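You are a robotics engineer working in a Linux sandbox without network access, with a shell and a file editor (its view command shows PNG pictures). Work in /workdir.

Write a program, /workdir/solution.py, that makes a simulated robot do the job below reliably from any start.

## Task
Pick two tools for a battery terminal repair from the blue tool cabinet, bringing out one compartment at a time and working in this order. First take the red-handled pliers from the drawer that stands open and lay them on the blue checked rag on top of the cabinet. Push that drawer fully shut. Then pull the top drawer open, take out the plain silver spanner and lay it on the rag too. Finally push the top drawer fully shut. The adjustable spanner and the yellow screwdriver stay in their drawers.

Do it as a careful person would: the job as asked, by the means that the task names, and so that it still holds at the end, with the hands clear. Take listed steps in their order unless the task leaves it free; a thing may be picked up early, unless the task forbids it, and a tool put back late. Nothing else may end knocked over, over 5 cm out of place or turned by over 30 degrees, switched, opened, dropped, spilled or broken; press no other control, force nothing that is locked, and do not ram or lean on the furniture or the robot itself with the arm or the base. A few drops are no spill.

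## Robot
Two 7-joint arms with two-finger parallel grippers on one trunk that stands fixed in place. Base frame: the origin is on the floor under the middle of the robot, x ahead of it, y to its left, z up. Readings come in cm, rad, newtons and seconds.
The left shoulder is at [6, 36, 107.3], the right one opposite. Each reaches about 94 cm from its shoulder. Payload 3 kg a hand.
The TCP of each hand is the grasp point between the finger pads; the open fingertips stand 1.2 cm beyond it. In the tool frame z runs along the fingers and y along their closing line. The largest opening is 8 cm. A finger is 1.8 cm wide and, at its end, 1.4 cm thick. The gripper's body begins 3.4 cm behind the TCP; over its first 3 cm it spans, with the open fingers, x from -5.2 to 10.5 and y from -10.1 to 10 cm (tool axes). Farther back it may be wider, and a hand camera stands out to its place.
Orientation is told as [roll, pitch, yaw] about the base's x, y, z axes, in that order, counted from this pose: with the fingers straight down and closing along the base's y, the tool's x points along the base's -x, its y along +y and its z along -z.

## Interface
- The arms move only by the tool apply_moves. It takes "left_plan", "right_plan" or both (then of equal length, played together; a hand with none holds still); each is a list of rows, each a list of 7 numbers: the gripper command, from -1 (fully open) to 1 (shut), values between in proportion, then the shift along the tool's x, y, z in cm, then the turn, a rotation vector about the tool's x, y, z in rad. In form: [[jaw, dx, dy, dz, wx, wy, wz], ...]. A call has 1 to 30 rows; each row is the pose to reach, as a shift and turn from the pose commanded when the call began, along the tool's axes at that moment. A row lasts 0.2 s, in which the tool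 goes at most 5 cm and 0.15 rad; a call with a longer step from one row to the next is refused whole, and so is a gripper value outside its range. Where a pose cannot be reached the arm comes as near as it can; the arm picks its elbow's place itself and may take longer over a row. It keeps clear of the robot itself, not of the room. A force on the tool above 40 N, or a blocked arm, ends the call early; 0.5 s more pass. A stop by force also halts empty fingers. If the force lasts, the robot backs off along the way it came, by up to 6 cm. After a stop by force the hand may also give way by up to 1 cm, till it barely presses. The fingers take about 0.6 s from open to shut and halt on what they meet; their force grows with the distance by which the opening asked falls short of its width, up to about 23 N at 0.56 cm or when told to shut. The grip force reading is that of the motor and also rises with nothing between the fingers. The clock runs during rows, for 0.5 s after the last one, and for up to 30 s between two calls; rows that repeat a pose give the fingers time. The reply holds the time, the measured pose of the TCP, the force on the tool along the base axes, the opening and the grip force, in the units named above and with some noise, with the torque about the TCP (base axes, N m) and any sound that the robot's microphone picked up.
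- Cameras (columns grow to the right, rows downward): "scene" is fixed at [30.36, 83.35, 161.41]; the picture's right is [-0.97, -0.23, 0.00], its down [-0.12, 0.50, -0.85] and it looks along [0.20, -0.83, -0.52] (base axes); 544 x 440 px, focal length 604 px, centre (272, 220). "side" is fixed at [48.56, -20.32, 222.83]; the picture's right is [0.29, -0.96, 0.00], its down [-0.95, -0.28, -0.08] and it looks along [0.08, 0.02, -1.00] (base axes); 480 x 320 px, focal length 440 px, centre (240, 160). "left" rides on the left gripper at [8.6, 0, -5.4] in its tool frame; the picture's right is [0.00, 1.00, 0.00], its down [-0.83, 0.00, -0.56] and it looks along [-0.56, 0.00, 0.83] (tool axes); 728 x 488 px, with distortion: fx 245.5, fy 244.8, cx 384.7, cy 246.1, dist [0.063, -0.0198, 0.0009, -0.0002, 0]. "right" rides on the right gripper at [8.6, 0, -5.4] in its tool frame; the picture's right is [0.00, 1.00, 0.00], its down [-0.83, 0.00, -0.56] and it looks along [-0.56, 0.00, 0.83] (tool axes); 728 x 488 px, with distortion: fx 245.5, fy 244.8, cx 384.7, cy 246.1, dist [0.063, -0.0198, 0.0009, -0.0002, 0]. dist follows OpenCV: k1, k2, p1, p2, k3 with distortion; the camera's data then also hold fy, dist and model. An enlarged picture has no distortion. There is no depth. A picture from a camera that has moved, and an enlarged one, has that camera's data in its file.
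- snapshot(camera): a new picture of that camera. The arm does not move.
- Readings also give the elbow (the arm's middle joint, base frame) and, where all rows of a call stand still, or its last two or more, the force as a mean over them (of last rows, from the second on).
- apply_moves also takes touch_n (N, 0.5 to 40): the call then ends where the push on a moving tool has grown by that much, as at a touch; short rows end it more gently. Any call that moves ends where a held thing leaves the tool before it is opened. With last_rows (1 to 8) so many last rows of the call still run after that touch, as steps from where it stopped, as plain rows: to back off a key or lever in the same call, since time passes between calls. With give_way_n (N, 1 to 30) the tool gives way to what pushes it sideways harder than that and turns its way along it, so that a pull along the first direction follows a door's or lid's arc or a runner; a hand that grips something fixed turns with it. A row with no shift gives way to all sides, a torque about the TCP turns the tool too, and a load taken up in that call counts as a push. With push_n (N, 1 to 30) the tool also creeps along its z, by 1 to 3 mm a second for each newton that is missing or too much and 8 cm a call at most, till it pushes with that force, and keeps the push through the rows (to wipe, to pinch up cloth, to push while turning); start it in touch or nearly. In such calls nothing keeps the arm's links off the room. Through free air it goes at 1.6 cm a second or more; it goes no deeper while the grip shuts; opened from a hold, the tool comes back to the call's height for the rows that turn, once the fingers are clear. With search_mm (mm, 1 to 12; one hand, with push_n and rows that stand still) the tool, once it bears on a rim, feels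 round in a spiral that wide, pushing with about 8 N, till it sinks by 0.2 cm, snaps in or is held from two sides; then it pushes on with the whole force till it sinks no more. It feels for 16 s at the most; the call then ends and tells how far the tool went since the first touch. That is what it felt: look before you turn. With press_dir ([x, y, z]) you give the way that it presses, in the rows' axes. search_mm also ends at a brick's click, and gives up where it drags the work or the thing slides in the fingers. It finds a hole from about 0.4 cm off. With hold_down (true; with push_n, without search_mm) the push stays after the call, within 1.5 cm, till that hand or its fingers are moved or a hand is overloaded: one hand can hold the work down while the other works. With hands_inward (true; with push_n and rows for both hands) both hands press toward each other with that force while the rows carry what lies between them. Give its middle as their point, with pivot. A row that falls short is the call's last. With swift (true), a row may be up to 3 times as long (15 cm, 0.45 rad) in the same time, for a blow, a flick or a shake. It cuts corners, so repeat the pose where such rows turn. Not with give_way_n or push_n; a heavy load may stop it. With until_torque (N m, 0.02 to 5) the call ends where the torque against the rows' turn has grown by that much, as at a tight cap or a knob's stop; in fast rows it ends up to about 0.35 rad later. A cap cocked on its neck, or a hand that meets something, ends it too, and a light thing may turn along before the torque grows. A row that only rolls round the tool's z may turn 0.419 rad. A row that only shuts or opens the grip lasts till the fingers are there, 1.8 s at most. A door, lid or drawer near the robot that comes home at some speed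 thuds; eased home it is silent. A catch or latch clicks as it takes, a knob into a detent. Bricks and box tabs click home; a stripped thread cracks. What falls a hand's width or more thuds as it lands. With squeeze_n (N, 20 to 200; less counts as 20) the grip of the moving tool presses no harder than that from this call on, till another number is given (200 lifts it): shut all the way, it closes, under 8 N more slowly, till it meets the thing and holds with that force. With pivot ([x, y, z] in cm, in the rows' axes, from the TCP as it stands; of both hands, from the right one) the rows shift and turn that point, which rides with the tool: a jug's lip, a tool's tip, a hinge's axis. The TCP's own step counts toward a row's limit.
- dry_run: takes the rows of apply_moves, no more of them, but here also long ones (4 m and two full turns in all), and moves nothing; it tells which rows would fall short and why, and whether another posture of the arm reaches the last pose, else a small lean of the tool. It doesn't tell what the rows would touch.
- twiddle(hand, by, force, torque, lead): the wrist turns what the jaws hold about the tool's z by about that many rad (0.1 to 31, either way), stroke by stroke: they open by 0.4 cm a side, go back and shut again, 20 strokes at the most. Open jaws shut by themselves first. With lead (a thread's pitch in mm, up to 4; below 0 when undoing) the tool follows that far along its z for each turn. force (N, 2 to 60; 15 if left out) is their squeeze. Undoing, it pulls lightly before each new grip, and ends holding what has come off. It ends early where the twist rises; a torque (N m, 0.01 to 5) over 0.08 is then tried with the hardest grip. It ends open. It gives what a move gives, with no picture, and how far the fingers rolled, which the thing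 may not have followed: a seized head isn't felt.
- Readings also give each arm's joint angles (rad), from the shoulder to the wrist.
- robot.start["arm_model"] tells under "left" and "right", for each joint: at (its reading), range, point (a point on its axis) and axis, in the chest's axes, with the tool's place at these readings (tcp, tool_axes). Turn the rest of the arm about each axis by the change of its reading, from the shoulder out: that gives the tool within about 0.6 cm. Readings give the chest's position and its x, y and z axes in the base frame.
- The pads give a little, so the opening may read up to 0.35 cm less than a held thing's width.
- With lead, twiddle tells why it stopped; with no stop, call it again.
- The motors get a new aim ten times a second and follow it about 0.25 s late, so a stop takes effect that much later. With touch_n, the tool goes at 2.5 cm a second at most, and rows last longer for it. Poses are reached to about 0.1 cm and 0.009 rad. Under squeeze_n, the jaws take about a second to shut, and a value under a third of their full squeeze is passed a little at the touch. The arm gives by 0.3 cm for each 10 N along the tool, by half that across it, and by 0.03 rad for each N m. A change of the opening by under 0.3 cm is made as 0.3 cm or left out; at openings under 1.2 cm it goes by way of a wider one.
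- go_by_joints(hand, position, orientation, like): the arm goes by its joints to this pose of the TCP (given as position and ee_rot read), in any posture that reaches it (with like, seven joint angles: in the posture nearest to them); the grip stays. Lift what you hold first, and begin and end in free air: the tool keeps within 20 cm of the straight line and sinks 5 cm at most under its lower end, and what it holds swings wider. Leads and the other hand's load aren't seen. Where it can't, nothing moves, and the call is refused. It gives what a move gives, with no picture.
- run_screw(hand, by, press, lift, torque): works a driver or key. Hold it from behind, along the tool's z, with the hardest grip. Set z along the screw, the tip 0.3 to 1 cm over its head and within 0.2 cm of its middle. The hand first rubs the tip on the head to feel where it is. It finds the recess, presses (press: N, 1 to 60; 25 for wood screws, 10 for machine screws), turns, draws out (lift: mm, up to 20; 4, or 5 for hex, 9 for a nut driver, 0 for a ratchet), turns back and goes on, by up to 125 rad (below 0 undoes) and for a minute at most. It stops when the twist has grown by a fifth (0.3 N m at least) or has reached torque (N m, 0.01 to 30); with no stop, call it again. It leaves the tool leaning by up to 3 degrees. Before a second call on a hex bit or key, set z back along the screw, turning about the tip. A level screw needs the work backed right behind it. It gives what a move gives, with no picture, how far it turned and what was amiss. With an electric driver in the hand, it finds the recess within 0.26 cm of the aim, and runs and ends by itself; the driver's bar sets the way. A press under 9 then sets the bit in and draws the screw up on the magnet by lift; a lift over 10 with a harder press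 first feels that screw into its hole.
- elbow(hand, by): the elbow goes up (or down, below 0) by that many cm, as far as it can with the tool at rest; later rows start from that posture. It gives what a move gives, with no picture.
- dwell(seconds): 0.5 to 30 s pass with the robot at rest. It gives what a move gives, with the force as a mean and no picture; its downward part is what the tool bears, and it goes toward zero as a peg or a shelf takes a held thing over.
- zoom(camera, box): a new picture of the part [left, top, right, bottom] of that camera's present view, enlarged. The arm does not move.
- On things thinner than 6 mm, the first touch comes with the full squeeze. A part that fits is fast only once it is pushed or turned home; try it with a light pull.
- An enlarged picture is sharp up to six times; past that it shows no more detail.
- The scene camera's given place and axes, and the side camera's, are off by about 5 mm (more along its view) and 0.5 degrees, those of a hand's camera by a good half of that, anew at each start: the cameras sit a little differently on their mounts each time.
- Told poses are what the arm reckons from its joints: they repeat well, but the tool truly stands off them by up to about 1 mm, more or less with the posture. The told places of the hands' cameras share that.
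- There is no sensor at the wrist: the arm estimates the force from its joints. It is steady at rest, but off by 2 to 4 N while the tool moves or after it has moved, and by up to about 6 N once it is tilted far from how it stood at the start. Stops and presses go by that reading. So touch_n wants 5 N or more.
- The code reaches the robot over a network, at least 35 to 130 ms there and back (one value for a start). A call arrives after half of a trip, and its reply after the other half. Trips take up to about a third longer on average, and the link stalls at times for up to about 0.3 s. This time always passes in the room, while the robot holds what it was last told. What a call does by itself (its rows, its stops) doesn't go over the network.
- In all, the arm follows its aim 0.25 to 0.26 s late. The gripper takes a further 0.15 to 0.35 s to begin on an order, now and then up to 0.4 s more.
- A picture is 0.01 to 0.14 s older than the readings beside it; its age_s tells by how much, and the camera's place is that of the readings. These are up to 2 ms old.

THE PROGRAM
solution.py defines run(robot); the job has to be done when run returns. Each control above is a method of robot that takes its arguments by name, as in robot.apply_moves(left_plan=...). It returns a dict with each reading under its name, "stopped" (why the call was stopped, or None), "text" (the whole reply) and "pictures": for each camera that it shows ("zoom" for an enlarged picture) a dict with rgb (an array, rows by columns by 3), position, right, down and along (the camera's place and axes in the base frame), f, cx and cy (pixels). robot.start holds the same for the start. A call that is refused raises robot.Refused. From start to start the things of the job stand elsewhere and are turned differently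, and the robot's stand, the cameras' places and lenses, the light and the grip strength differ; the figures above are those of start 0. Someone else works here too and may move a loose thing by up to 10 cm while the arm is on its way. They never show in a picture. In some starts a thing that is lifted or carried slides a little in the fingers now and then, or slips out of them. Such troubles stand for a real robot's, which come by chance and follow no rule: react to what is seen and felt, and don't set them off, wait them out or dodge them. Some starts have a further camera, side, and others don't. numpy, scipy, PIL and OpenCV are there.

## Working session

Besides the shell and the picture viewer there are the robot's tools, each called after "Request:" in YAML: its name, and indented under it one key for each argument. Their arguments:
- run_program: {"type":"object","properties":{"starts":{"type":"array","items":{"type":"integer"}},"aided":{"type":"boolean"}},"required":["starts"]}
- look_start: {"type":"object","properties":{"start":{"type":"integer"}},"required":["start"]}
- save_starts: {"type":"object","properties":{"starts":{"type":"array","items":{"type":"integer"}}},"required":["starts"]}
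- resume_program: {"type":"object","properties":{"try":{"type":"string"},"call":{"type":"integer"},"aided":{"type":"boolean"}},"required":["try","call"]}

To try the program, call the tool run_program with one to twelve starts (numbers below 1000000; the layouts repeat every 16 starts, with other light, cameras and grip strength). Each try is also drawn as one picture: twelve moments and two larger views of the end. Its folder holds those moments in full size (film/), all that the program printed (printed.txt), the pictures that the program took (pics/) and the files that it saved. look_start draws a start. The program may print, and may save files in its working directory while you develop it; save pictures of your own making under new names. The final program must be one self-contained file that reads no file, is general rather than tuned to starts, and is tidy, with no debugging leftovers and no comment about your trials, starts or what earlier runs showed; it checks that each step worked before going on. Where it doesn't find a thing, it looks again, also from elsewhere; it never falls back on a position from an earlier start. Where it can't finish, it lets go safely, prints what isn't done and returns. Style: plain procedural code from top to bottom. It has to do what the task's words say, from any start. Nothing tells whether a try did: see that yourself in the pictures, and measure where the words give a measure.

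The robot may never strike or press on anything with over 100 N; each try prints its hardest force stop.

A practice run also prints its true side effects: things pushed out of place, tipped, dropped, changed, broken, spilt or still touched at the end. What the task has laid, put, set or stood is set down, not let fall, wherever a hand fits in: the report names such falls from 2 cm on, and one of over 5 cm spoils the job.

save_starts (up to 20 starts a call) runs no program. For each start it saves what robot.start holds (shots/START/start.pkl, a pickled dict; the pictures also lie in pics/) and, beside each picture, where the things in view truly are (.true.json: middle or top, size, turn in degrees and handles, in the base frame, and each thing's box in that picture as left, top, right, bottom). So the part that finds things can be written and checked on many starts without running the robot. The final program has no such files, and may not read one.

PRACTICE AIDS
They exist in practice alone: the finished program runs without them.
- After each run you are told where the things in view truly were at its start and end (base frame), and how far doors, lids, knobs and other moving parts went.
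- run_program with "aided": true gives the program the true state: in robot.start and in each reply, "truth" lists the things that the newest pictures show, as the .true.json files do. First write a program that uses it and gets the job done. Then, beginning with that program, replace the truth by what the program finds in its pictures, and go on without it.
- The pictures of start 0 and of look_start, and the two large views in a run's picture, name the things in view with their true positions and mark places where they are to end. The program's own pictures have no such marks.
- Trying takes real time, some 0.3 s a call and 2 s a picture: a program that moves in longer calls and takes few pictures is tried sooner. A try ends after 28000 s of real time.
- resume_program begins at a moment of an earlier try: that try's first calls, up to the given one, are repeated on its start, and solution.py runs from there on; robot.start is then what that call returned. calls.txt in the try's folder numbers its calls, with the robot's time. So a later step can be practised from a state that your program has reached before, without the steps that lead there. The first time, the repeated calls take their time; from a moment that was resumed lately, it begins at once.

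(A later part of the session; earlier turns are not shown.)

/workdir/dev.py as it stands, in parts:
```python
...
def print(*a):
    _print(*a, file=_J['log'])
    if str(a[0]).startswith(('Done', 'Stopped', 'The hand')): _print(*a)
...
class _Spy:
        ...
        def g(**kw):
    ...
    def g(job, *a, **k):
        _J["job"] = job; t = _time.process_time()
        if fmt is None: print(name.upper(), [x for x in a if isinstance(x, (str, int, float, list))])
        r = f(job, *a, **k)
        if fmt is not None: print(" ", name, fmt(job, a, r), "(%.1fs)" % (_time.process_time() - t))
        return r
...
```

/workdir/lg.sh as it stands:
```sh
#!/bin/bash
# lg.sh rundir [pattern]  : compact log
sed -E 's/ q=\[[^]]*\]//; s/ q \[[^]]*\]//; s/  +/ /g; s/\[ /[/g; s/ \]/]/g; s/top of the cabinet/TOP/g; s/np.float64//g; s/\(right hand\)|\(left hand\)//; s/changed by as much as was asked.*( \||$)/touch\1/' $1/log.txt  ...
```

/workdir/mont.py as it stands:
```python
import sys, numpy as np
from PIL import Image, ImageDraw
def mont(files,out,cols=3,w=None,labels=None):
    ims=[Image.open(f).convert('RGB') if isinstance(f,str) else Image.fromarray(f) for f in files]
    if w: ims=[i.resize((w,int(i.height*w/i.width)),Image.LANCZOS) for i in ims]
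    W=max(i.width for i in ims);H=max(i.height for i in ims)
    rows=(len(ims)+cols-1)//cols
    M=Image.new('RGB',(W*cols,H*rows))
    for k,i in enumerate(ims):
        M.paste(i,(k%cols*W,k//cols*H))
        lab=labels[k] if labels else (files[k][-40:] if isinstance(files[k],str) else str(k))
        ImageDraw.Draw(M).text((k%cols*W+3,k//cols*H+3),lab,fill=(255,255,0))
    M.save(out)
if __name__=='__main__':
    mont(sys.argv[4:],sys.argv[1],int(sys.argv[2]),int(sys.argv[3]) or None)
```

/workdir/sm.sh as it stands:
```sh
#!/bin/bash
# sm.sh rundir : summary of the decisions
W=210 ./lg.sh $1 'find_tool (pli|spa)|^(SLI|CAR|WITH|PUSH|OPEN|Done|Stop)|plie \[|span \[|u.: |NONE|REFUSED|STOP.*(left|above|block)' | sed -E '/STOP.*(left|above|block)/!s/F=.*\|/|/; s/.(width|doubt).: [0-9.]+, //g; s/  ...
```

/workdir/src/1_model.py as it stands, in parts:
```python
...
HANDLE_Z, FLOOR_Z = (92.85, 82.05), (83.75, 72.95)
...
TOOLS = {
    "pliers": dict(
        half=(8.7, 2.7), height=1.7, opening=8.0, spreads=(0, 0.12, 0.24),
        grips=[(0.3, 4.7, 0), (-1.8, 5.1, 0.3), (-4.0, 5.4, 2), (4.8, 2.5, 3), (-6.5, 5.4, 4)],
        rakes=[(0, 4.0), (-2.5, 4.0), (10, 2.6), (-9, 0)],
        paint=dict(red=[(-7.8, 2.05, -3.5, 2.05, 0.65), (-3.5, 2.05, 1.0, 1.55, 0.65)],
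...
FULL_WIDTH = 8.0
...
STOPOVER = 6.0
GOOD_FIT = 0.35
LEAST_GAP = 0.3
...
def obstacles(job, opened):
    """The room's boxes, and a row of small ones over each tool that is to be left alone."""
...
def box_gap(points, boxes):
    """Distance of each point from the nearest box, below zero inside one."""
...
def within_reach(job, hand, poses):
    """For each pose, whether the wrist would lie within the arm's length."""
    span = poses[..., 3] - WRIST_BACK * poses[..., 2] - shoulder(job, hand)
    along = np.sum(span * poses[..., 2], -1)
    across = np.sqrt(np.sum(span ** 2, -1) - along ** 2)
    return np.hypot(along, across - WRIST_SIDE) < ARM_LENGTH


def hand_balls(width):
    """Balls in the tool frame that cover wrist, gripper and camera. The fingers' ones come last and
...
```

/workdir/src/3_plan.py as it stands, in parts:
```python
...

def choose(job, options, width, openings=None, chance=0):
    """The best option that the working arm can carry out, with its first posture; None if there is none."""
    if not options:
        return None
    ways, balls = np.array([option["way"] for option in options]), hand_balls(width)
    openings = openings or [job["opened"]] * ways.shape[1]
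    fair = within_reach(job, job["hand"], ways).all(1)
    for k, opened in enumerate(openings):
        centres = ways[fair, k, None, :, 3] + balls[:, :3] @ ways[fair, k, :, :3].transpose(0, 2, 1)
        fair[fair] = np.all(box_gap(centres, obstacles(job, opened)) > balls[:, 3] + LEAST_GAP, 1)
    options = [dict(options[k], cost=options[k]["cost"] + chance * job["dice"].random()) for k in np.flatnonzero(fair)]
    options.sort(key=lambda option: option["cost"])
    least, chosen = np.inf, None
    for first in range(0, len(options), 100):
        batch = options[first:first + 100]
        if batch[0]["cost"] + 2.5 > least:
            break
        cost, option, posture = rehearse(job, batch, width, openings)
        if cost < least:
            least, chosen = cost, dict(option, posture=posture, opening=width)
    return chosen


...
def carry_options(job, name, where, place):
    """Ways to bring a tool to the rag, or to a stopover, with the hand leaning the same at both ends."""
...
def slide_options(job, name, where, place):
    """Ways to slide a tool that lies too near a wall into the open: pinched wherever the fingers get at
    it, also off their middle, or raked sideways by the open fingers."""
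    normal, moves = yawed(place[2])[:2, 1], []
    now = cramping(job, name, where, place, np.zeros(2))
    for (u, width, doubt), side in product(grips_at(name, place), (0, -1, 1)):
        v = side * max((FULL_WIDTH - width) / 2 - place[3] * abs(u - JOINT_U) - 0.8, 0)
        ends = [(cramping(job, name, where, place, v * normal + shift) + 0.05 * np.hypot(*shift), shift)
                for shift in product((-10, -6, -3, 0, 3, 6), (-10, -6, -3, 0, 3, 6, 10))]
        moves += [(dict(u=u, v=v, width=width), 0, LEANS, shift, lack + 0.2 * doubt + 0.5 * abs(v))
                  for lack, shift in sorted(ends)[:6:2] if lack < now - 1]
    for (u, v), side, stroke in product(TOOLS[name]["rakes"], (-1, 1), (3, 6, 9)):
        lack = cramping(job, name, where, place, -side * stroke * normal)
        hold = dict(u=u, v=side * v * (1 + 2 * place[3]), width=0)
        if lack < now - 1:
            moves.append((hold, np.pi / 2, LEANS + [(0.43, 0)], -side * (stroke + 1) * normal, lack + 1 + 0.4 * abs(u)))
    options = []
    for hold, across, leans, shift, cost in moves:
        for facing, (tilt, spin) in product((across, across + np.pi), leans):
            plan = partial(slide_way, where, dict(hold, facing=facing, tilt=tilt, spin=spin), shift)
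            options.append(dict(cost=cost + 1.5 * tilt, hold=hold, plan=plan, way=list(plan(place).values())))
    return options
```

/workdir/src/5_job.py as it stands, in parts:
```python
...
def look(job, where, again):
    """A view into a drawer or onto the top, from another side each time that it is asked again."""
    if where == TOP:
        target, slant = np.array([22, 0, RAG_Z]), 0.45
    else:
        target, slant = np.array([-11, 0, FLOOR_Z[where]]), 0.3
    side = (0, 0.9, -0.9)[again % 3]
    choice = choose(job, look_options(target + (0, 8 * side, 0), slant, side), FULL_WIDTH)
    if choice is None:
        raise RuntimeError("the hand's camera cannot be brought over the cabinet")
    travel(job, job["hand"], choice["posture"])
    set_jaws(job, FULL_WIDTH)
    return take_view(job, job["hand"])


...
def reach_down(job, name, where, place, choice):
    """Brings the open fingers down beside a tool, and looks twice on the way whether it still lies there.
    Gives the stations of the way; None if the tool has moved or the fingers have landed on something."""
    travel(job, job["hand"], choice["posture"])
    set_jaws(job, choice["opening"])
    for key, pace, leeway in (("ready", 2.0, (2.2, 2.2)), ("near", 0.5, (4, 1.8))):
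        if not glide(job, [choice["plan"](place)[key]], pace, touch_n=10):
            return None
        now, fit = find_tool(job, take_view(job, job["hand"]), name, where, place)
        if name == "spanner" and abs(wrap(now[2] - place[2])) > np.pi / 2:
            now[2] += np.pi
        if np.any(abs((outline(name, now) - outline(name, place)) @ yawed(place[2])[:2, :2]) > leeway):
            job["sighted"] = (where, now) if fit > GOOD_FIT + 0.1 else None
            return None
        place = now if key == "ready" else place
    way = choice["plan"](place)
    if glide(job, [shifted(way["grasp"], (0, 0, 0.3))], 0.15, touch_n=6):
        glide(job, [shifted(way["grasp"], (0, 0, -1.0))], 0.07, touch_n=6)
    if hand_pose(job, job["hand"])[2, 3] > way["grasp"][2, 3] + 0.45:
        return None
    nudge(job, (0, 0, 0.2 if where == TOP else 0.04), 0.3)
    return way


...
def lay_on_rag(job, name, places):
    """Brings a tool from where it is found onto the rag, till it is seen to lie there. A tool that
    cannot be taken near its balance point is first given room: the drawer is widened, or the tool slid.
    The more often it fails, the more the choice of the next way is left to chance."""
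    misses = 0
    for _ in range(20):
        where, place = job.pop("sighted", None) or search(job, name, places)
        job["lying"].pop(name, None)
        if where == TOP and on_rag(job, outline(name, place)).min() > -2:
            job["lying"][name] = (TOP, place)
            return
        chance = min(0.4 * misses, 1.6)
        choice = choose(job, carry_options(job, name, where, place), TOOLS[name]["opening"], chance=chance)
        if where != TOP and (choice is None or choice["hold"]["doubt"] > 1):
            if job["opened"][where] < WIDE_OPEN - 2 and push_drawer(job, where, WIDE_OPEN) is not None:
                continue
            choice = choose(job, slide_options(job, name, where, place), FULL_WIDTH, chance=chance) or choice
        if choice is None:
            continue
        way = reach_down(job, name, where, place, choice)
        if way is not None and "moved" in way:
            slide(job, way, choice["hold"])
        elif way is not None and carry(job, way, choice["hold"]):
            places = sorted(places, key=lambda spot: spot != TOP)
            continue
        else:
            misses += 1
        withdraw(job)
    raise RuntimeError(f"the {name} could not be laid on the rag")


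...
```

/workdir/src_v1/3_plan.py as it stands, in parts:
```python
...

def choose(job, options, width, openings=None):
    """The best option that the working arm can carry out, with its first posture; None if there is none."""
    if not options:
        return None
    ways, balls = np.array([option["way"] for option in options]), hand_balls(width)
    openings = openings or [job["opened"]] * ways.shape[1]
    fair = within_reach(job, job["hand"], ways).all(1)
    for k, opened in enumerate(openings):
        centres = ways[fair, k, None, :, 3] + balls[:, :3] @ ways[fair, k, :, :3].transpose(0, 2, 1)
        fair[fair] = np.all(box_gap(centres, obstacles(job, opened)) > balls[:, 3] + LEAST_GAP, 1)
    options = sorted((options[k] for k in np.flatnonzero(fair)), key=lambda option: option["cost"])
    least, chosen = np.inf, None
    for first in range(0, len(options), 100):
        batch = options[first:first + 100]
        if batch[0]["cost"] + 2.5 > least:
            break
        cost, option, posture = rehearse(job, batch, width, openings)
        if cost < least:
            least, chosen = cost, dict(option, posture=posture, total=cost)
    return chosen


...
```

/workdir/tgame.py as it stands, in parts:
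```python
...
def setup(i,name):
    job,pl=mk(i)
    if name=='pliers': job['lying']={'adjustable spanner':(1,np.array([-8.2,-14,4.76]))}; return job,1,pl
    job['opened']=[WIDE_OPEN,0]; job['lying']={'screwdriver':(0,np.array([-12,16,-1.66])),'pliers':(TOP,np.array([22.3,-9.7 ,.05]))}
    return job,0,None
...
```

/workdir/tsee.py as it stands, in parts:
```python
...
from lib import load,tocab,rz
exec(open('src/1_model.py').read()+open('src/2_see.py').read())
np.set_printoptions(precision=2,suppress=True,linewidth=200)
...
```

```bash
cd /workdir && grep -n "GaussianBlur(np.float32\|1.1 \* within\|favour" src/2_see.py && sed -n '/^def search/,/^def push_drawer/p' src/5_job.py && cat tmp/after.txt
```

```text
71:def match(layers, kernels_at, shapes, scale, bounds, favour=0):
76:                  for layer, kernel in zip(layers, kernels_at(*shape))) + favour
93:    return 1.1 * within / within.sum() - 0.9 * around / around.sum()
246:    total, share = (cv2.GaussianBlur(np.float32(layer), (0, 0), 16) for layer in (grey * bare, bare))
288:    favour = 0 if expected is None else -0.15 * (np.linalg.norm(points[..., :2] - expected[:2], axis=-1) > 2.5)
291:        place, fit = match(layers, kernels_at, product(angles, tool["spreads"]), scale, bounds, favour)
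def search(job, name, places):
    """Looks for a tool in these places in turn, from several sides. Gives where it lies, and its place."""
    for again, where in product(range(3), places):
        view = look(job, where, again)
        if where == TOP:
            find_rag(job, [view])
        else:
            note_drawer(job, [view], where)
        for beside in [STAYS_IN[where]] if where != TOP else [tool for tool in job["laid"] if tool != name]:
            place, fit = find_tool(job, view, beside, where)
            if fit > GOOD_FIT:
                job["lying"][beside] = (where, place)
        place, fit = find_tool(job, view, name, where)
        if fit > GOOD_FIT:
            return where, place
    raise RuntimeError(f"the {name} could not be found")


def push_drawer(job, drawer, target):
absent [0.36, 0.33, 0.33, 0.29, 0.29, 0.24, 0.23, 0.23, 0.22, 0.22, 0.22, 0.22, 0.22, 0.21, 0.21, 0.18, 0.17, 0.0]
close 0 top 0 33 fits [0.58 0.69 0.73 0.74 0.74 0.78 0.79 0.8 ] median 0.87
close 0 top 1 26 fits [0.42 0.44 0.51 0.64 0.64 0.69 0.73 0.75] median 0.77
close 1 top 0 33 fits [0.58 0.59 0.62 0.64 0.66 0.72 0.72 0.75] median 0.82
close 1 top 1 7 fits [0.41 0.45 0.55 0.62 0.65 0.69 0.76] median 0.62
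close 2 top 0 33 fits [0.37 0.4  0.41 0.42 0.43 0.44 0.45 0.49] median 0.7
close 2 top 1 7 fits [0.33 0.43 0.51 0.53 0.54 0.58 0.65] median 0.53
  off 2 False 0.44 [-2.4  0.1] 009_start100/pics/193_right.png [-10. -23.] 0
  off 0 True 0.64 [-2.5 -0.4] 010_start122/pics/299_right.png [ 9. -4.] -1
```

```bash
cd /workdir && python3 - <<'E'
def sub(f,a,b,n=1):
    s=open(f).read(); assert s.count(a)>=1,(f,a); open(f,'w').write(s.replace(a,b))
sub('src/5_job.py','''    """Looks for a tool in these places in turn, from several sides. Gives where it lies, and its place."""
    for again''','''    """Looks for a tool in these places in turn, from several sides, till one sighting leaves no doubt.
    Gives where it was best seen, and its place there."""
    best, found = FAIR_FIT, None
    for again''')
sub('src/5_job.py','''        if fit > GOOD_FIT:
            return where, place
    raise RuntimeError(f"the {name} could not be found")
''','''        if fit > best:
            best, found = fit, (where, place)
        if best > SURE_FIT:
            break
    if found is None:
        raise RuntimeError(f"the {name} could not be found")
    return found
''')
sub('src/5_job.py','if fit > GOOD_FIT + 0.1 else None','if fit > SURE_FIT else None')
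sub('src/5_job.py','GOOD_FIT','FAIR_FIT')
sub('src/1_model.py','GOOD_FIT = 0.35','FAIR_FIT, SURE_FIT = 0.33, 0.55')
sub('src/3_plan.py','GOOD_FIT','FAIR_FIT') if 'GOOD_FIT' in open('src/3_plan.py').read() else 0
sub('src/5_job.py','np.array([-11, 0, FLOOR_Z[where]]), 0.3','np.array([-14, 0, FLOOR_Z[where]]), 0.2')
E
grep -n GOOD_FIT src/*; for k in 122 114; do echo == $k; ./sm.sh runs/010_start$k | cut -c1-175 | grep -v "^ #.*t1[0-9][0-9]$" | head -64; done
```

```text
== 122
 #1 go t=4 p=[-29.09 54.89 124.4] | plie [-11.87 17.19 73.7] y116 t1; sec=30.00; top=0.00
 pliers in 1: [-12.5 16.9] y115 fit 0.89 
 choose cost 1.5 {'u': 0.3, 'v': 0.0, 'facing': 3.14, 'tilt': 0.47, 'spin': 3.14} goal [23.04 -12.41 0.05]
 pliers in 1: [-12.5 17.15] y116 fit 0.93 
 pliers in 1: [-12.25 16.65] y116 fit 0.83 
CARRY []
 #18 ap12 t=48 p=[-12.66 17.45 90.63] F=[2. -2. 0.] w=1.54 g=0 ['heard: thud'] STOP row 6 : the held thing left the tool; the commanded pose is now | plie [-19.17 14.18 73.7] 
WITHDRAW []
 pliers in 1: [-17.73 14.4] y104 s0.12 fit 0.88 
 choose NONE 
PUSH_DRAWER [1, 37.1]
 #29 ap7 t=78 p=[-29.12 4.01 81.72] | plie [-23.97 14.18 73.7] y99 t179; sec=34.85
 #30 ap8 t=80 p=[-31.1 4. 81.74] | plie [-25.97 14.17 73.7] y99 t179; sec=36.82
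 pliers in 1: [-24.75 14.65] y105 s0.12 fit 0.86 
 choose NONE 
 choose cost 3.6 {'u': 0.0, 'v': 4.96, 'facing': 1.57, 'tilt': 0.58, 'spin': 3.14} goal [6.76 1.81]
 pliers in 1: [-24.75 14.4] y104 s0.12 fit 0.65 
WITHDRAW []
 pliers in 1: [-24.75 14.4] y105 s0.12 fit 0.87 
 choose NONE 
 choose cost 3.2 {'u': 0.0, 'v': 4.96, 'facing': 1.57, 'tilt': 0.58, 'spin': 3.14} goal [6.76 1.81]
 pliers in 1: [-24.75 14.4] y104 s0.12 fit 0.65 
WITHDRAW []
 pliers in 1: [-24.75 14.4] y105 s0.12 fit 0.88 
 choose NONE 
 choose cost 3.2 {'u': 0.0, 'v': 4.96, 'facing': 1.57, 'tilt': 0.58, 'spin': 3.14} goal [6.76 1.81]
 pliers in 1: [-24.75 14.4] y104 s0.12 fit 0.65 
 pliers in 1: [-25.25 14.15] y98 fit 0.27 
WITHDRAW []
 pliers in 1: [-24.75 14.4] y105 s0.12 fit 0.87 
 choose NONE 
 choose cost 3.8 {'u': 0.0, 'v': 4.96, 'facing': 1.57, 'tilt': 0.58, 'spin': 3.14} goal [9.66 2.59]
 pliers in 1: [-25. 14.65] y105 s0.12 fit 0.65 
WITHDRAW []
 pliers in 1: [-25. 14.4] y105 s0.12 fit 0.87 
 choose NONE 
 choose cost 3.6 {'u': 0.0, 'v': 4.96, 'facing': 1.57, 'tilt': 0.58, 'spin': 3.14} goal [9.66 2.59]
 pliers in 1: [-25.25 14.65] y105 s0.12 fit 0.65 
WITHDRAW []
 pliers in 1: [-25.25 14.4] y105 s0.12 fit 0.85 
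 choose NONE 
 choose cost 3.6 {'u': 0.0, 'v': 4.96, 'facing': 1.57, 'tilt': 0.58, 'spin': 3.14} goal [6.76 1.81]
 pliers in 1: [-25.25 14.4] y104 s0.12 fit 0.65 
 pliers in 1: [-25.75 14.4] y101 fit 0.19 
WITHDRAW []
 pliers in 1: [-25.25 14.4] y105 s0.12 fit 0.86 
 choose NONE 
 choose cost 3.8 {'u': 0.0, 'v': 4.96, 'facing': 1.57, 'tilt': 0.58, 'spin': 3.14} goal [9.66 2.59]
 pliers in 1: [-25.5 14.65] y105 s0.12 fit 0.66 
WITHDRAW []
 pliers in 1: [-25.25 14.4] y105 s0.12 fit 0.85 
 choose NONE 
 choose cost 4.3 {'u': -2.5, 'v': 4.96, 'facing': 1.57, 'tilt': 0.58, 'spin': 3.14} goal [9.66 2.59]
 pliers in 1: [-25.5 14.4] y106 s0.12 fit 0.67 
 pliers in 1: [-25.75 14.4] y98 fit 0.23 
SLIDE []
WITHDRAW []
 pliers in 1: [-21. 15.65] y109 fit 0.94 
 choose cost 3.1 {'u': -4.0, 'v': 0.0, 'facing': 0.0, 'tilt': 0.33, 'spin': 0.0} goal [22.88 -9.41 0.05]
 choose cost 0.3 {'u': 0.3, 'v': 0.0, 'facing': 0.0, 'tilt': 0.0, 'spin': 0.0} goal (3, -3)
 pliers in 1: [-21. 15.9] y109 fit 0.93 
 pliers in 1: [-21.25 16.15] y110 fit 0.89 
SLIDE []
WITHDRAW []
== 114
 #1 go t=5 p=[-20.34 59.61 124.39] | plie [-12.95 22.96 73.7] y136 t1; sec=30.00; top=0.00
 pliers in 1: [-13.83 22.4] y135 fit 0.85 
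 choose cost 0.8 {'u': -1.8, 'v': 0.0, 'facing': 0.0, 'tilt': 0.33, 'spin': 0.0} goal [25.18 -9.29 0.05]
 pliers in 1: [-13.58 22.4] y136 fit 0.85 
 pliers in 1: [-13.58 22.4] y136 fit 0.79 
CARRY []
 #19 ap13 t=51 p=[-13.32 21.11 101.46] | plie [-13.75 22.56 100.6] y136 t4
 #20 ap25 t=57 p=[-13.33 21.15 101.56] | plie [-12.05 20.46 100.7] y3 t4
 #21 ap11 t=60 p=[1.52 8.69 101.42] | plie [2.76 7.96 100.5] y3 t4
 #22 ap6 t=62 p=[1.5 8.72 101.47] | plie [-7.34 -2.54 73.8] y137 t10; sec=30.01; top=-0.00
WITHDRAW []
 pliers in 1: [-8.14 -2.85] y136 fit 0.56 
 choose cost 3.3 {'u': 4.8, 'v': 0.0, 'facing': 3.14, 'tilt': 0.0, 'spin': 0.0} goal [25.18 -9.29 0.05]
PUSH_DRAWER [1, 37.1]
 #32 ap7 t=88 p=[-29.09 4.05 81.74] | plie [-12.64 -2.54 73.8] y137 t10; sec=35.34
 #33 ap8 t=90 p=[-31.07 4.03 81.75] | plie [-14.64 -2.54 73.8] y137 t10; sec=37.30
 pliers in 1: [-15.25 -3.1] y136 fit 0.56 
 choose cost 3.1 {'u': 4.8, 'v': 0.0, 'facing': 3.14, 'tilt': 0.0, 'spin': 0.0} goal [25.18 -9.29 0.05]
 choose cost 1.1 {'u': 4.8, 'v': 0.0, 'facing': 0.0, 'tilt': 0.0, 'spin': 3.14} goal (0, 6)
 pliers in 1: [-15. -3.1] y137 fit 0.56 
 pliers in 1: [-15. -3.1] y136 fit 0.54 
SLIDE []
 #48 ap6 t=132 p=[-18.43 0.15 74.13] | plie [-14.34 -2.54 73.9] y137 t13
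 #49 ap1 t=133 p=[-18.44 0.15 74.3] | plie [-14.44 -2.54 74.] y137 t13
 #50 ap13 t=136 p=[-18.49 6.14 74.35] | plie [-14.54 3.36 74.] y136 t10
WITHDRAW []
 pliers in 1: [-15.5 2.65] y136 fit 0.92 
 choose cost 0.6 {'u': 0.3, 'v': 0.0, 'facing': 3.14, 'tilt': 0.2, 'spin': 3.14} goal [25.18 -9.29 0.05]
 pliers in 1: [-15. 2.4] y136 fit 0.92 
 pliers in 1: [-15.5 8.4] y-180 s0.24 fit 0.41 
WITHDRAW []
 pliers in 1: [-15.75 8.65] y-178 s0.24 fit 0.82 
 choose cost 0.3 {'u': 0.3, 'v': 0.0, 'facing': 3.14, 'tilt': 0.2, 'spin': 3.14} goal [25.18 -9.29 0.05]
 pliers in 1: [-15.5 8.65] y-177 s0.24 fit 0.83 
 pliers in 1: [-15.25 8.65] y-177 s0.24 fit 0.83 
CARRY []
 pliersT 0.90 ;PUSH_DRAWER [1, 0.0]
OPEN_TOP_DRAWER []
 #129 snapshot {'camera': 'right'} | span [-11.84 -0.44 84.1] y-55 t1
 spanner in 0: [-12.32 -0.1] y-56 fit 0.88 
 choose cost 0.6 {'u': 0.3, 'v': 0.0, 'facing': 0.0, 'tilt': 0.35, 'spin': 3.14} goal [25.21 -0.31 0.05]
 spanner in 0: [-12.07 -0.35] y-56 fit 0.86 
 spanner in 0: [-11.82 -0.6] y-55 fit 0.71 
CARRY []
 #150 ap6 t=390 p=[-11.87 -0.63 87.64] F=[-1. -0. -0.] w=0.00 g=20 STOP row 6 : the held thing left the tool; the commanded pose is now
WITHDRAW []
 spanner in 0: [-12.32 -0.1] y-55 fit 0.88 
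 choose cost 0.7 {'u': 0.3, 'v': 0.0, 'facing': 0.0, 'tilt': 0.35, 'spin': 3.14} goal [25.21 -0.31 0.05]
 spanner in 0: [-11.82 -0.6] y-55 fit 0.85 
 spanner in 0: [-11.82 -0.6] y-55 fit 0.72 
CARRY []
WITHDRAW []
 spanner in 0: [-28.5 -6.6] y-90 fit 0.38 
 choose NONE 
 choose cost 3.8 {'u': 0.0, 'v': -2.1, 'facing': 4.71, 'tilt': 0.47, 'spin': 3.14} goal [10. -0.]
 spanner in 0: [-28.25 -6.35] y89 fit 0.24 
 spanner in 0: [-30.75 -6.35] y-3 fit 0.00 
WITHDRAW []
 spanner in 0: [-27.25 16.15] y89 fit 0.24 
 pliersT 0.90 ; spannerT 0.73 ; choose cost 0.8 {'u': 0.3, 'v': 0.0, 'facing': 0.0, 'tilt': 0.47, 'spin': 3.14} goal [25.21 -0.31 0.05]
 spannerT 0.71 ; spannerT 0.56 ;CARRY []
 pliersT 0.90 ; spannerT 0.80 ;PUSH_DRAWER [0, 0.0]
 spannerT 0.80 ; pliersT 0.90 ; pliersT 0.90 ; spannerT 0.80 ;Done: the pliers and the spanner lie on the rag and both drawers are shut.
```

```bash
cd /workdir && W=190 ./lg.sh runs/010_start122 | sed -n '/#3[5-9] /,/#7[2] /p' | grep -v "LOOK\|measure\|adjust\| go t" | head -44; W=190 ./lg.sh runs/010_start122 | grep -E "#1(1[5-9]|2[0-4]) " ;  grep -n "snapshot" runs/010_start122/log.txt | awk '{printf "%s ", $2}'; echo; ls runs/010_start122/pics | grep png | tr '\n' ' '
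```

```text
 #36 ap6 t=95 p=[-26.34 14.27 101.87] F=[1. 1. 2.] w=8.00 g=0 
 #37 ap12 t=104 p=[-26.43 14.21 81.89] F=[1. 1. 0.] w=8.00 g=0 {'touch_n': 10} 
 #38 snapshot {'camera': 'right'}
 find_tool pliers in 1: [-24.75 14.4] y104 s0.12 fit 0.65 (1.5s)
 #39 ap14 t=109 p=[-29.2 13.27 77.18] F=[-1. 1. 1.] w=8.00 g=0 {'touch_n': 10} STOP row 14 : touch
WITHDRAW []
 #40 ap17 t=121 p=[-27.05 13.75 103.94] F=[-2. -1. -1.] w=8.00 g=0 {'touch_n': 15} 
 choose cost 0.0 {} goal at [-12.98 -0. 100.47] z [-0.06 -0. -1.] (0.2s)
 #42 ap6 t=125 p=[-12.97 0.03 100.47] F=[1. 4. -1.] w=8.00 g=0 
 #43 snapshot {'camera': 'right'}
 find_tool pliers in 1: [-24.75 14.4] y105 s0.12 fit 0.87 (1.6s)
 choose NONE (0.0s)
 choose cost 3.2 {'u': 0.0, 'v': 4.96, 'width': 0.0, 'facing': 1.57, 'tilt': 0.58, 'spin': 3.14} goal [6.76 1.81] at [-26.36 13.97 101.87] z [-0.53 -0.14 -0.84] (0.4s)
REACH_DOWN ['pliers', 1]
 #45 ap6 t=132 p=[-26.38 13.97 101.89] F=[-0. -1. -1.] w=8.00 g=0 
 #46 ap12 t=141 p=[-26.38 13.98 81.8] F=[-1. 1. 0.] w=8.00 g=0 {'touch_n': 10} 
 #47 snapshot {'camera': 'right'}
 find_tool pliers in 1: [-24.75 14.4] y104 s0.12 fit 0.65 (1.8s)
 #48 ap13 t=146 p=[-29.24 13.22 77.24] F=[1. -1. -0.] w=8.00 g=0 {'touch_n': 10} STOP row 13 : touch
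WITHDRAW []
 #49 ap17 t=158 p=[-27.18 13.7 103.93] F=[-0. -1. -1.] w=8.00 g=0 {'touch_n': 15} 
 choose cost 0.0 {} goal at [-12.98 -0. 100.47] z [-0.06 -0. -1.] (0.2s)
 #51 ap6 t=162 p=[-12.99 0.01 100.5] F=[-2. 0. -2.] w=8.00 g=0 
 #52 snapshot {'camera': 'right'}
 find_tool pliers in 1: [-24.75 14.4] y105 s0.12 fit 0.88 (1.7s)
 choose NONE (0.0s)
 choose cost 3.2 {'u': 0.0, 'v': 4.96, 'width': 0.0, 'facing': 1.57, 'tilt': 0.58, 'spin': 3.14} goal [6.76 1.81] at [-26.36 13.97 101.87] z [-0.53 -0.14 -0.84] (0.4s)
REACH_DOWN ['pliers', 1]
 #54 ap6 t=169 p=[-26.4 14.01 101.87] F=[1. -1. 0.] w=8.00 g=0 
 #55 ap12 t=178 p=[-26.35 13.89 81.87] F=[1. 0. 0.] w=8.00 g=0 {'touch_n': 10} 
 #56 snapshot {'camera': 'right'}
 find_tool pliers in 1: [-24.75 14.4] y104 s0.12 fit 0.65 (1.5s)
 #57 ap14 t=183 p=[-29.29 13.15 77.01] F=[6. -0. 4.] w=7.98 g=0 {'touch_n': 10} | sec=36.89
 #58 snapshot {'camera': 'right'}
 find_tool pliers in 1: [-25.25 14.15] y98 s0.00 fit 0.27 (1.5s)
 #59 ap16 t=186 p=[-29.4 13.13 76.5] F=[3. 1. 0.] w=8.00 g=0 {'touch_n': 6} STOP row 6 : touch
WITHDRAW []
 #60 ap16 t=198 p=[-27.49 13.81 103.94] F=[-0. -1. -1.] w=8.00 g=0 {'touch_n': 15} 
 choose cost 0.0 {} goal at [-12.98 -0. 100.47] z [-0.06 -0. -1.] (0.1s)
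 #62 ap6 t=202 p=[-13. 0.01 100.49] F=[-0. -1. -0.] w=8.00 g=0 
 #63 snapshot {'camera': 'right'}
 find_tool pliers in 1: [-24.75 14.4] y105 s0.12 fit 0.87 (1.8s)
 choose NONE (0.0s)
 choose cost 3.8 {'u': 0.0, 'v': 4.96, 'width': 0.0, 'facing': 1.57, 'tilt': 0.58, 'spin': 3.14} goal [9.66 2.59] at [-26.36 13.97 101.87] z [-0.53 -0.14 -0.84] (0.4s)
 #115 go t=404 p=[-12.95 -0.01 100.48] F=[1. 1. 0.] w=8.00 g=0 dq=0.01 
 #116 ap6 t=406 p=[-12.95 0. 100.48] F=[1. 1. -0.] w=8.00 g=0 
 #117 snapshot {'camera': 'right'}
 #118 go t=413 p=[-15.1 5.53 101.16] F=[0. 0. 1.] w=8.00 g=0 dq=0.02 
 #119 go t=415 p=[-17.75 10.86 101.87] F=[1. -1. 1.] w=8.00 g=0 dq=0.06 
 #120 go t=416 p=[-21.13 15.96 102.55] F=[-0. 0. -0.] w=8.00 g=0 dq=0.03 
 #121 ap6 t=418 p=[-21.12 15.94 102.55] F=[-0. 0. -0.] w=8.00 g=0 
 #122 ap12 t=427 p=[-21.07 15.96 82.58] F=[-1. -1. 1.] w=8.00 g=0 {'touch_n': 10} 
 #123 snapshot {'camera': 'right'}
 #124 ap14 t=432 p=[-21.09 16.23 76.48] F=[1. 0. 0.] w=8.00 g=0 {'touch_n': 10} 
#4 #9 #11 #24 #34 #38 #43 #47 #52 #56 #58 #63 #67 #72 #76 #81 #85 #87 #92 #96 #101 #105 #107 #117 #123 #125 #139 #144 #146 #162 #166 #170 #172 #188 #205 #222 #226 #230 #235 #237 #252 #256 #260 #262 #278 #291 #295 #297 
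000_left.png 000_right.png 000_scene.png 000_side.png 005_right.png 012_right.png 014_right.png 032_right.png 046_right.png 052_right.png 058_right.png 064_right.png 070_right.png 076_right.png 078_right.png 084_right.png 089_right.png 096_right.png 101_right.png 107_right.png 112_right.png 114_right.png 120_right.png 125_right.png 131_right.png 135_right.png 138_right.png 149_right.png 156_right.png 158_right.png 173_right.png 179_right.png 181_right.png 199_right.png 203_right.png 207_right.png 209_right.png 227_right.png 245_right.png 263_right.png 267_right.png 271_right.png 277_right.png 279_right.png 295_right.png 299_right.png 303_right.png 305_right.png 322_right.png 336_right.png 340_right.png 342_right.png 
```

```bash
cd /workdir && cd runs/010_start122/pics && python3 /workdir/mont.py /workdir/tmp/m.png 2 728 046_right.png 052_right.png 078_right.png 138_right.png; cd /workdir; W=190 ./lg.sh runs/010_start122 | grep -E "#(10[4-9]|11[0-3]) "
```

```text
 #104 ap12 t=369 p=[-26.25 11.58 81.9] F=[2. -0. -0.] w=8.00 g=0 {'touch_n': 10} 
 #105 snapshot {'camera': 'right'}
 #106 ap14 t=374 p=[-29.62 10.67 76.82] F=[1. -1. 1.] w=8.00 g=0 {'touch_n': 10} 
 #107 snapshot {'camera': 'right'}
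 #108 ap15 t=380 p=[-29.6 10.65 74.85] F=[-0. 0. -1.] w=8.00 g=0 {'touch_n': 6} 
 #109 ap20 t=383 p=[-29.57 10.63 74.38] F=[-1. -1. 0.] w=8.00 g=0 {'touch_n': 6} STOP row 11 : touch
 #110 ap1 t=384 p=[-29.57 10.63 74.38] F=[-1. -1. 0.] w=8.00 g=0 
 #111 ap20 t=387 p=[-23.45 12.24 74.46] F=[0. -1. 0.] w=8.00 g=0 {'touch_n': 12} STOP row 15 : touch
 #112 ap6 t=389 p=[-23.43 12.23 74.38] F=[-1. 0. -0.] w=8.00 g=0 
 #113 ap4 t=390 p=[-23.4 12.24 77.87] F=[0. 0. -2.] w=8.00 g=0 
```

View /workdir/tmp/m.png

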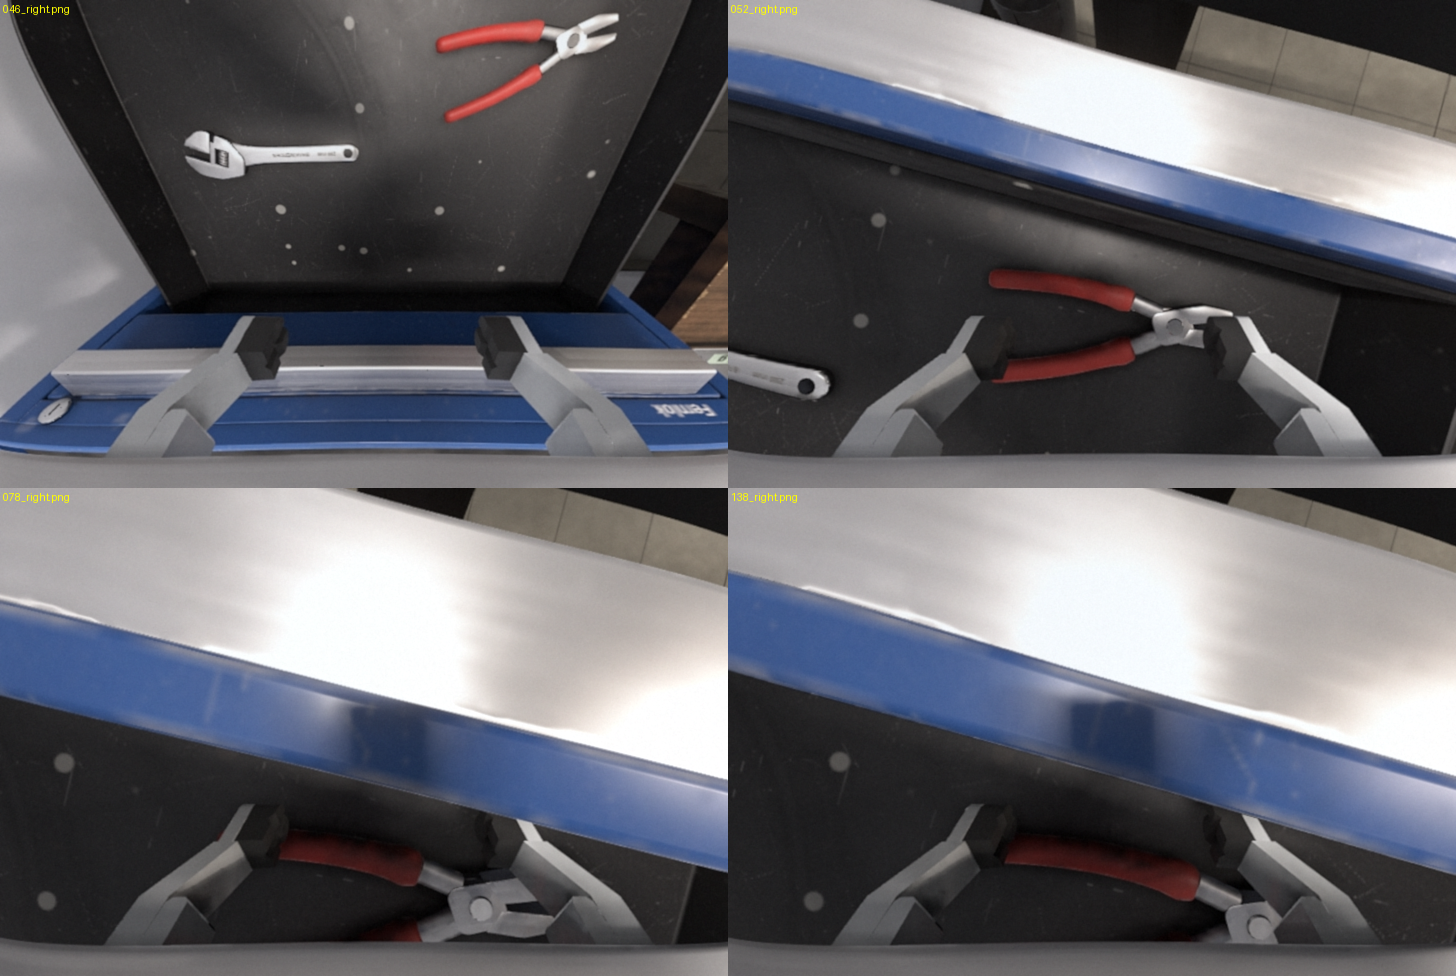

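```bash
cd /workdir && python3 tgame.py known 2>&1 | tail -5; cat tgame.py | head -60
```

```text
               ~~~~~^^^^^^^^
  File "/workdir/tgame.py", line 4, in short
    return '%s(u%.0f v%.0f t%.1f%s c%.1f/%.1f%s)'%(k,h['u'],h['v'],h['tilt'],'L' if h['spin'] else '',c['cost'],c['total'],'' if k=='carry' else ' '+str(c['plan'].args[-1]))
                                                                                                                ~^^^^^^^^^
KeyError: 'total'
from tplan import *
def short(c):
    h=c['plan'].args[-2]; k='carry' if 'doubt' in h else 'pinch' if h['width'] else 'rake'
    return '%s(u%.0f v%.0f t%.1f%s c%.1f/%.1f%s)'%(k,h['u'],h['v'],h['tilt'],'L' if h['spin'] else '',c['cost'],c['total'],'' if k=='carry' else ' '+str(c['plan'].args[-1]))
def game(job,name,where,place):
    log=[]; place=np.array(place,float)
    for _ in range(4):
        choice=choose(job,carry_options(job,name,where,place),TOOLS[name]['opening'])
        if choice is None or choice['hold']['doubt']>1:
            if job['opened'][where]<WIDE_OPEN-2:
                d=WIDE_OPEN-job['opened'][where]; job['opened'][where]=WIDE_OPEN; place[0]-=d; log.append('widen')
                job['lying']={k:(w,p-(d,0,0)) if w==where else (w,p) for k,(w,p) in job['lying'].items()}; continue
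            choice=choose(job,slide_options(job,name,where,place),FULL_WIDTH) or choice
        if choice is None: return False,log+['NONE']
        log.append(short(choice)); h=choice['hold']
        if 'doubt' in h: return True,log
        n=yawed(place[2])[:2,1]; sh=np.array(choice['plan'].args[-1],float)
        if h['width']: place[:2]+=sh+h['v']*n
        elif abs(h['u'])<5: place[:2]+=sh*(1-1/np.linalg.norm(sh))
        else:
            uf=h['u']-np.sign(h['u'])*4.7; d=(sh@n)*(1-1/np.linalg.norm(sh)); piv=-25/uf; da=np.arctan(d/(uf-piv)); ax=yawed(place[2])[:2,0]
            place[:2]+=piv*ax; place[2]+=da; place[:2]-=piv*yawed(place[2])[:2,0]
            place[0]+=max(drawer_front(job,where)-outline(name,place)[:,0].min(),0); place[1]-=np.sign(place[1])*max(abs(outline(name,place)[:,1]).max()-DRAWER_HALF,0)
        if h['width']: place[3]=0
    return False,log
def setup(i,name):
    job,pl=mk(i)
    if name=='pliers': job['lying']={'adjustable spanner':(1,np.array([-8.2,-14,4.76]))}; return job,1,pl
    job['opened']=[WIDE_OPEN,0]; job['lying']={'screwdriver':(0,np.array([-12,16,-1.66])),'pliers':(TOP,np.array([22.3,-9.7 ,.05]))}
    return job,0,None
if __name__=='__main__':
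    mode=sys.argv[1]
    if mode=='known':
        for i,pl in ((4,(-9.6,-22.2,-2.91,0)),(15,(0,-22.4,2.635,0)),(13,(-14.8,-20.6,-1.1,0))):
            job,w,_=setup(i,'spanner'); t=time.time(); print(i,*game(job,'spanner',w,pl),'%.0fs'%(time.time()-t),flush=True)
        for i in range(16):
            job,w,pl=setup(i,'pliers'); t=time.time(); print(i,pl,*game(job,'pliers',w,pl),'%.0fs'%(time.time()-t),flush=True)
    else:
        rng=np.random.default_rng(int(sys.argv[2])); bad=0
        for k in range(int(sys.argv[3])):
            i=rng.integers(16); job,w,_=setup(i,mode); f=drawer_front(job,w)
            while True:
                pl=np.array([rng.uniform(f+3,f+(33 if mode=='spanner' else 30)),rng.uniform(-3,26)*(1 if mode=='pliers' else -1),rng.uniform(-3.14,3.14),0]); o=outline(mode,pl)
                ok=o[:,0].min()>f+1.5 and o[:,0].max()<f+39.5 and abs(o[:,1]).max()<DRAWER_HALF-1.5
                if ok and all(inside(o,p,TOOLS[n]['half']).max()<-2 for n,(ww,p) in job['lying'].items() if ww==w): break
            t=time.time(); r=game(job,mode,w,pl); bad+=not r[0]
            print(i,pl[:2],round(np.degrees(pl[2])),*r,'%.0fs'%(time.time()-t),flush=True)
        print('bad',bad)
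```

```bash
cd /workdir && python3 - <<'E'
def sub(f,a,b,n=1):
    s=open(f).read(); assert s.count(a)>=1,(f,a); open(f,'w').write(s.replace(a,b))
P='src/3_plan.py'
sub(P,'def choose(job, options, width, openings=None, chance=0):','def choose(job, options, width, openings=None):')
sub(P,'''    options = [dict(options[k], cost=options[k]["cost"] + chance * job["dice"].random()) for k in np.flatnonzero(fair)]
    options.sort(key=lambda option: option["cost"])
''','''    options = sorted((options[k] for k in np.flatnonzero(fair)), key=lambda option: option["cost"])
''')
sub(P,'''    for hold, across, leans, shift, cost in moves:
        for facing, (tilt, spin) in product((across, across + np.pi), leans):
            plan = partial(slide_way, where, dict(hold, facing=facing, tilt=tilt, spin=spin), shift)
''','''    for spot, across, leans, shift, cost in moves:
        for facing, (tilt, spin) in product((across, across + np.pi), leans):
            hold = dict(spot, facing=facing, tilt=tilt, spin=spin)
            plan = partial(slide_way, where, hold, shift)
''')
sub(P,'''        hold = dict(u=u, v=side * v * (1 + 2 * place[3]), width=0)
        if lack < now - 1:
            moves.append((hold, np.pi''','''        spot = dict(u=u, v=side * v * (1 + 2 * place[3]), width=0)
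        if lack < now - 1:
            moves.append((spot, np.pi''')
s=open(P).read()+'''

def choose_hold(job, options, width, failed):
    """The best of the carries or slides in which the open fingertips come down clear of the walls and of
    other tools. A hold costs more for each time that it has failed."""
    corners = np.array(list(product((-0.9, 0.9), (-width / 2 - 1.4, width / 2 + 1.4), (1.2,), (1,))))
    grasps = np.reshape([option["way"][3] for option in options], (-1, 3, 4))
    room = box_gap(corners @ grasps.transpose(0, 2, 1) + (0, 0, 0.5), obstacles(job, job["opened"])).min(1)
    return choose(job, [dict(option, cost=option["cost"] + 0.8 * failed.count(option["hold"]))
                        for option, gap in zip(options, room) if gap > 0.4], width)
'''
open(P,'w').write(s)
J='src/5_job.py'
sub(J,'''    cannot be taken near its balance point is first given room: the drawer is widened, or the tool slid.
    The more often it fails, the more the choice of the next way is left to chance."""
    misses = 0
''','''    cannot be taken near its balance point is first given room: the drawer is widened, or the tool slid."""
    failed = []
''')
sub(J,'''        chance = min(0.4 * misses, 1.6)
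        choice = choose(job, carry_options(job, name, where, place), TOOLS[name]["opening"], chance=chance)''','''        choice = choose_hold(job, carry_options(job, name, where, place), TOOLS[name]["opening"], failed)''')
sub(J,'choose(job, slide_options(job, name, where, place), FULL_WIDTH, chance=chance)','choose_hold(job, slide_options(job, name, where, place), FULL_WIDTH, failed)')
sub(J,'''        else:
            misses += 1
''','''        else:
            failed.append(choice["hold"])
''')
sub('tgame.py',"c%.1f/%.1f%s)'","c%.1f%s)'"); sub('tgame.py',"c['cost'],c['total'],","c['cost'],")
sub('tgame.py',"choose(job,carry_options(job,name,where,place),TOOLS[name]['opening'])","choose_hold(job,carry_options(job,name,where,place),TOOLS[name]['opening'],[])")
sub('tgame.py',"choose(job,slide_options(job,name,where,place),FULL_WIDTH)","choose_hold(job,slide_options(job,name,where,place),FULL_WIDTH,[])")
sub('tgame.py',"p-(d,0,0))","p-np.r_[d,np.zeros(len(p)-1)])")
E
(timeout 560 python3 tgame.py spanner 11 90 > tmp/gs.txt 2>&1 &); timeout 560 python3 tgame.py pliers 12 70 > tmp/gp.txt 2>&1; sleep 10; grep -c True tmp/gs.txt tmp/gp.txt; grep -h "False\|bad\|Error" tmp/gs.txt tmp/gp.txt | cut -c1-220
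```

```text
tmp/gs.txt:85
tmp/gp.txt:69
13 [  0.59 -10.33] 69 False ['NONE'] 1s
11 [ 0.66 -1.18] -92 False ['NONE'] 1s
6 [0.08 0.21] -63 False ['NONE'] 1s
0 [-1.43 -8.79] 89 False ['NONE'] 2s
2 [ -0.27 -14.23] 62 False ['NONE'] 2s
bad 5
5 [ 4.26 17.73] -56 False ['widen', 'NONE'] 1s
bad 1
```

```bash
cd /workdir && cat > tdbg2.py <<'E'
from tgame import *
from collections import Counter
for i,pl in ((13,(.59,-10.33,69)),(11,(.66,-1.18,-92)),(6,(.08,.21,-63)),(0,(-1.43,-8.79,89)),(2,(-.27,-14.23,62))):
    job,w,_=setup(i,'spanner'); pl=np.array([pl[0],pl[1],np.radians(pl[2]),0]); op=slide_options(job,'spanner',w,pl)
    ways=np.array([o['way'] for o in op]); balls=hand_balls(8); reach=within_reach(job,job['hand'],ways).all(1)
    cen=ways[:,:,None,:,3]+balls[:,:3]@np.swapaxes(ways[...,:3],-1,-2); gap=box_gap(cen,obstacles(job,job['opened']))-balls[:,3]; g=gap.min((1,2))
    print(i,pl,len(op),'reach',reach.sum(),'free',(g>.3).sum(),'both',((g>.3)&reach).sum(),'plain',choose(job,op,8) is not None)
    seen=set()
    for k in np.argsort(-g):
        h=op[k]['hold']; key=tuple(h.values())
        if key in seen: continue
        seen.add(key); s,b=np.unravel_index(gap[k].argmin(),gap[k].shape); print('   ',{a:round(float(x),2) for a,x in h.items()},'gap %.2f'%g[k],'station',s,'ball',balls[b],'at',cen[k,s,b].round(1),reach[k])
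        if len(seen)>2: break
E
python3 tdbg2.py
```

```text
13 [  0.59 -10.33   1.2    0.  ] 1278 reach 1266 free 0 both 0 plain False
    {'u': -10.3, 'v': -2.1, 'width': 0.0, 'facing': 4.71, 'tilt': 0.43, 'spin': 0.0} gap -0.41 station 3 ball [-0.9 -8.9 -4.6  1.2] at [ -5.4 -28.6  89.9] True
    {'u': -10.3, 'v': -2.1, 'width': 0.0, 'facing': 4.71, 'tilt': 0.33, 'spin': 0.0} gap -0.58 station 3 ball [-0.9 -8.9 -4.6  1.2] at [ -4.9 -28.8  89.9] True
    {'u': -10.3, 'v': -2.1, 'width': 0.0, 'facing': 4.71, 'tilt': 0.18, 'spin': 0.0} gap -0.83 station 3 ball [-0.9 -8.9 -4.6  1.2] at [ -4.3 -29.   89.9] True
11 [ 0.66 -1.18 -1.61  0.  ] 1278 reach 1278 free 0 both 0 plain False
    {'u': 10.3, 'v': 2.2, 'width': 0.0, 'facing': 1.57, 'tilt': 0.43, 'spin': 0.0} gap -1.98 station 2 ball [-4.2   1.   -5.8   1.25] at [  3.9 -10.6  94.6] True
    {'u': 10.3, 'v': 2.2, 'width': 0.0, 'facing': 1.57, 'tilt': 0.58, 'spin': 3.14} gap -2.02 station 3 ball [ 9.3  0.  -6.5  2. ] at [  6.7 -11.7  95.9] True
    {'u': 1.5, 'v': 2.2, 'width': 0.0, 'facing': 1.57, 'tilt': 0.58, 'spin': 3.14} gap -2.02 station 3 ball [ 9.3  0.  -6.5  2. ] at [ 7.  -2.9 95.9] True
6 [ 0.08  0.21 -1.1   0.  ] 1278 reach 1278 free 0 both 0 plain False
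    {'u': -10.3, 'v': 2.1, 'width': 0.0, 'facing': 1.57, 'tilt': 0.18, 'spin': 0.0} gap 0.25 station 4 ball [ 0.   5.6 -2.8  1. ] at [-9.3 13.3 87.9] True
    {'u': -7.2, 'v': -1.9, 'width': 2.6, 'facing': 0.0, 'tilt': 0.58, 'spin': 3.14} gap -0.13 station 3 ball [ 0.   5.6 -2.8  1. ] at [-10.6   4.6  87.7] True
    {'u': -7.2, 'v': -1.9, 'width': 2.6, 'facing': 0.0, 'tilt': 0.47, 'spin': 3.14} gap -0.18 station 2 ball [ 0.9 -8.9 -4.6  1.2] at [ 2.5 10.9 92.1] True
0 [-1.43 -8.79  1.55  0.  ] 1278 reach 1278 free 0 both 0 plain False
    {'u': -10.3, 'v': -2.1, 'width': 0.0, 'facing': 4.71, 'tilt': 0.43, 'spin': 0.0} gap 0.04 station 2 ball [-4.2   1.   -5.8   1.25] at [  1.9 -18.1  94.6] True
    {'u': -1.5, 'v': -2.1, 'width': 0.0, 'facing': 4.71, 'tilt': 0.43, 'spin': 0.0} gap -0.11 station 2 ball [-4.2   1.   -5.8   1.25] at [ 2.1 -9.4 94.6] True
    {'u': 0.0, 'v': -2.1, 'width': 0.0, 'facing': 4.71, 'tilt': 0.43, 'spin': 0.0} gap -0.14 station 2 ball [-4.2   1.   -5.8   1.25] at [ 2.1 -7.9 94.6] True
2 [ -0.27 -14.23   1.08   0.  ] 1278 reach 1278 free 0 both 0 plain False
    {'u': -7.2, 'v': 1.9, 'width': 2.6, 'facing': 0.0, 'tilt': 0.47, 'spin': 3.14} gap 0.26 station 2 ball [ 0.9  8.9 -4.6  1.2] at [  1.9 -25.   92.1] True
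    {'u': -7.2, 'v': 1.9, 'width': 2.6, 'facing': 0.0, 'tilt': 0.35, 'spin': 3.14} gap -0.00 station 2 ball [ 0.9  8.9 -4.6  1.2] at [  2.2 -24.5  92.2] True
    {'u': -4.2, 'v': 2.6, 'width': 1.2, 'facing': 0.0, 'tilt': 0.58, 'spin': 3.14} gap -0.08 station 2 ball [ 0.9  8.9 -4.6  1.2] at [  2.5 -22.5  92. ] True
```

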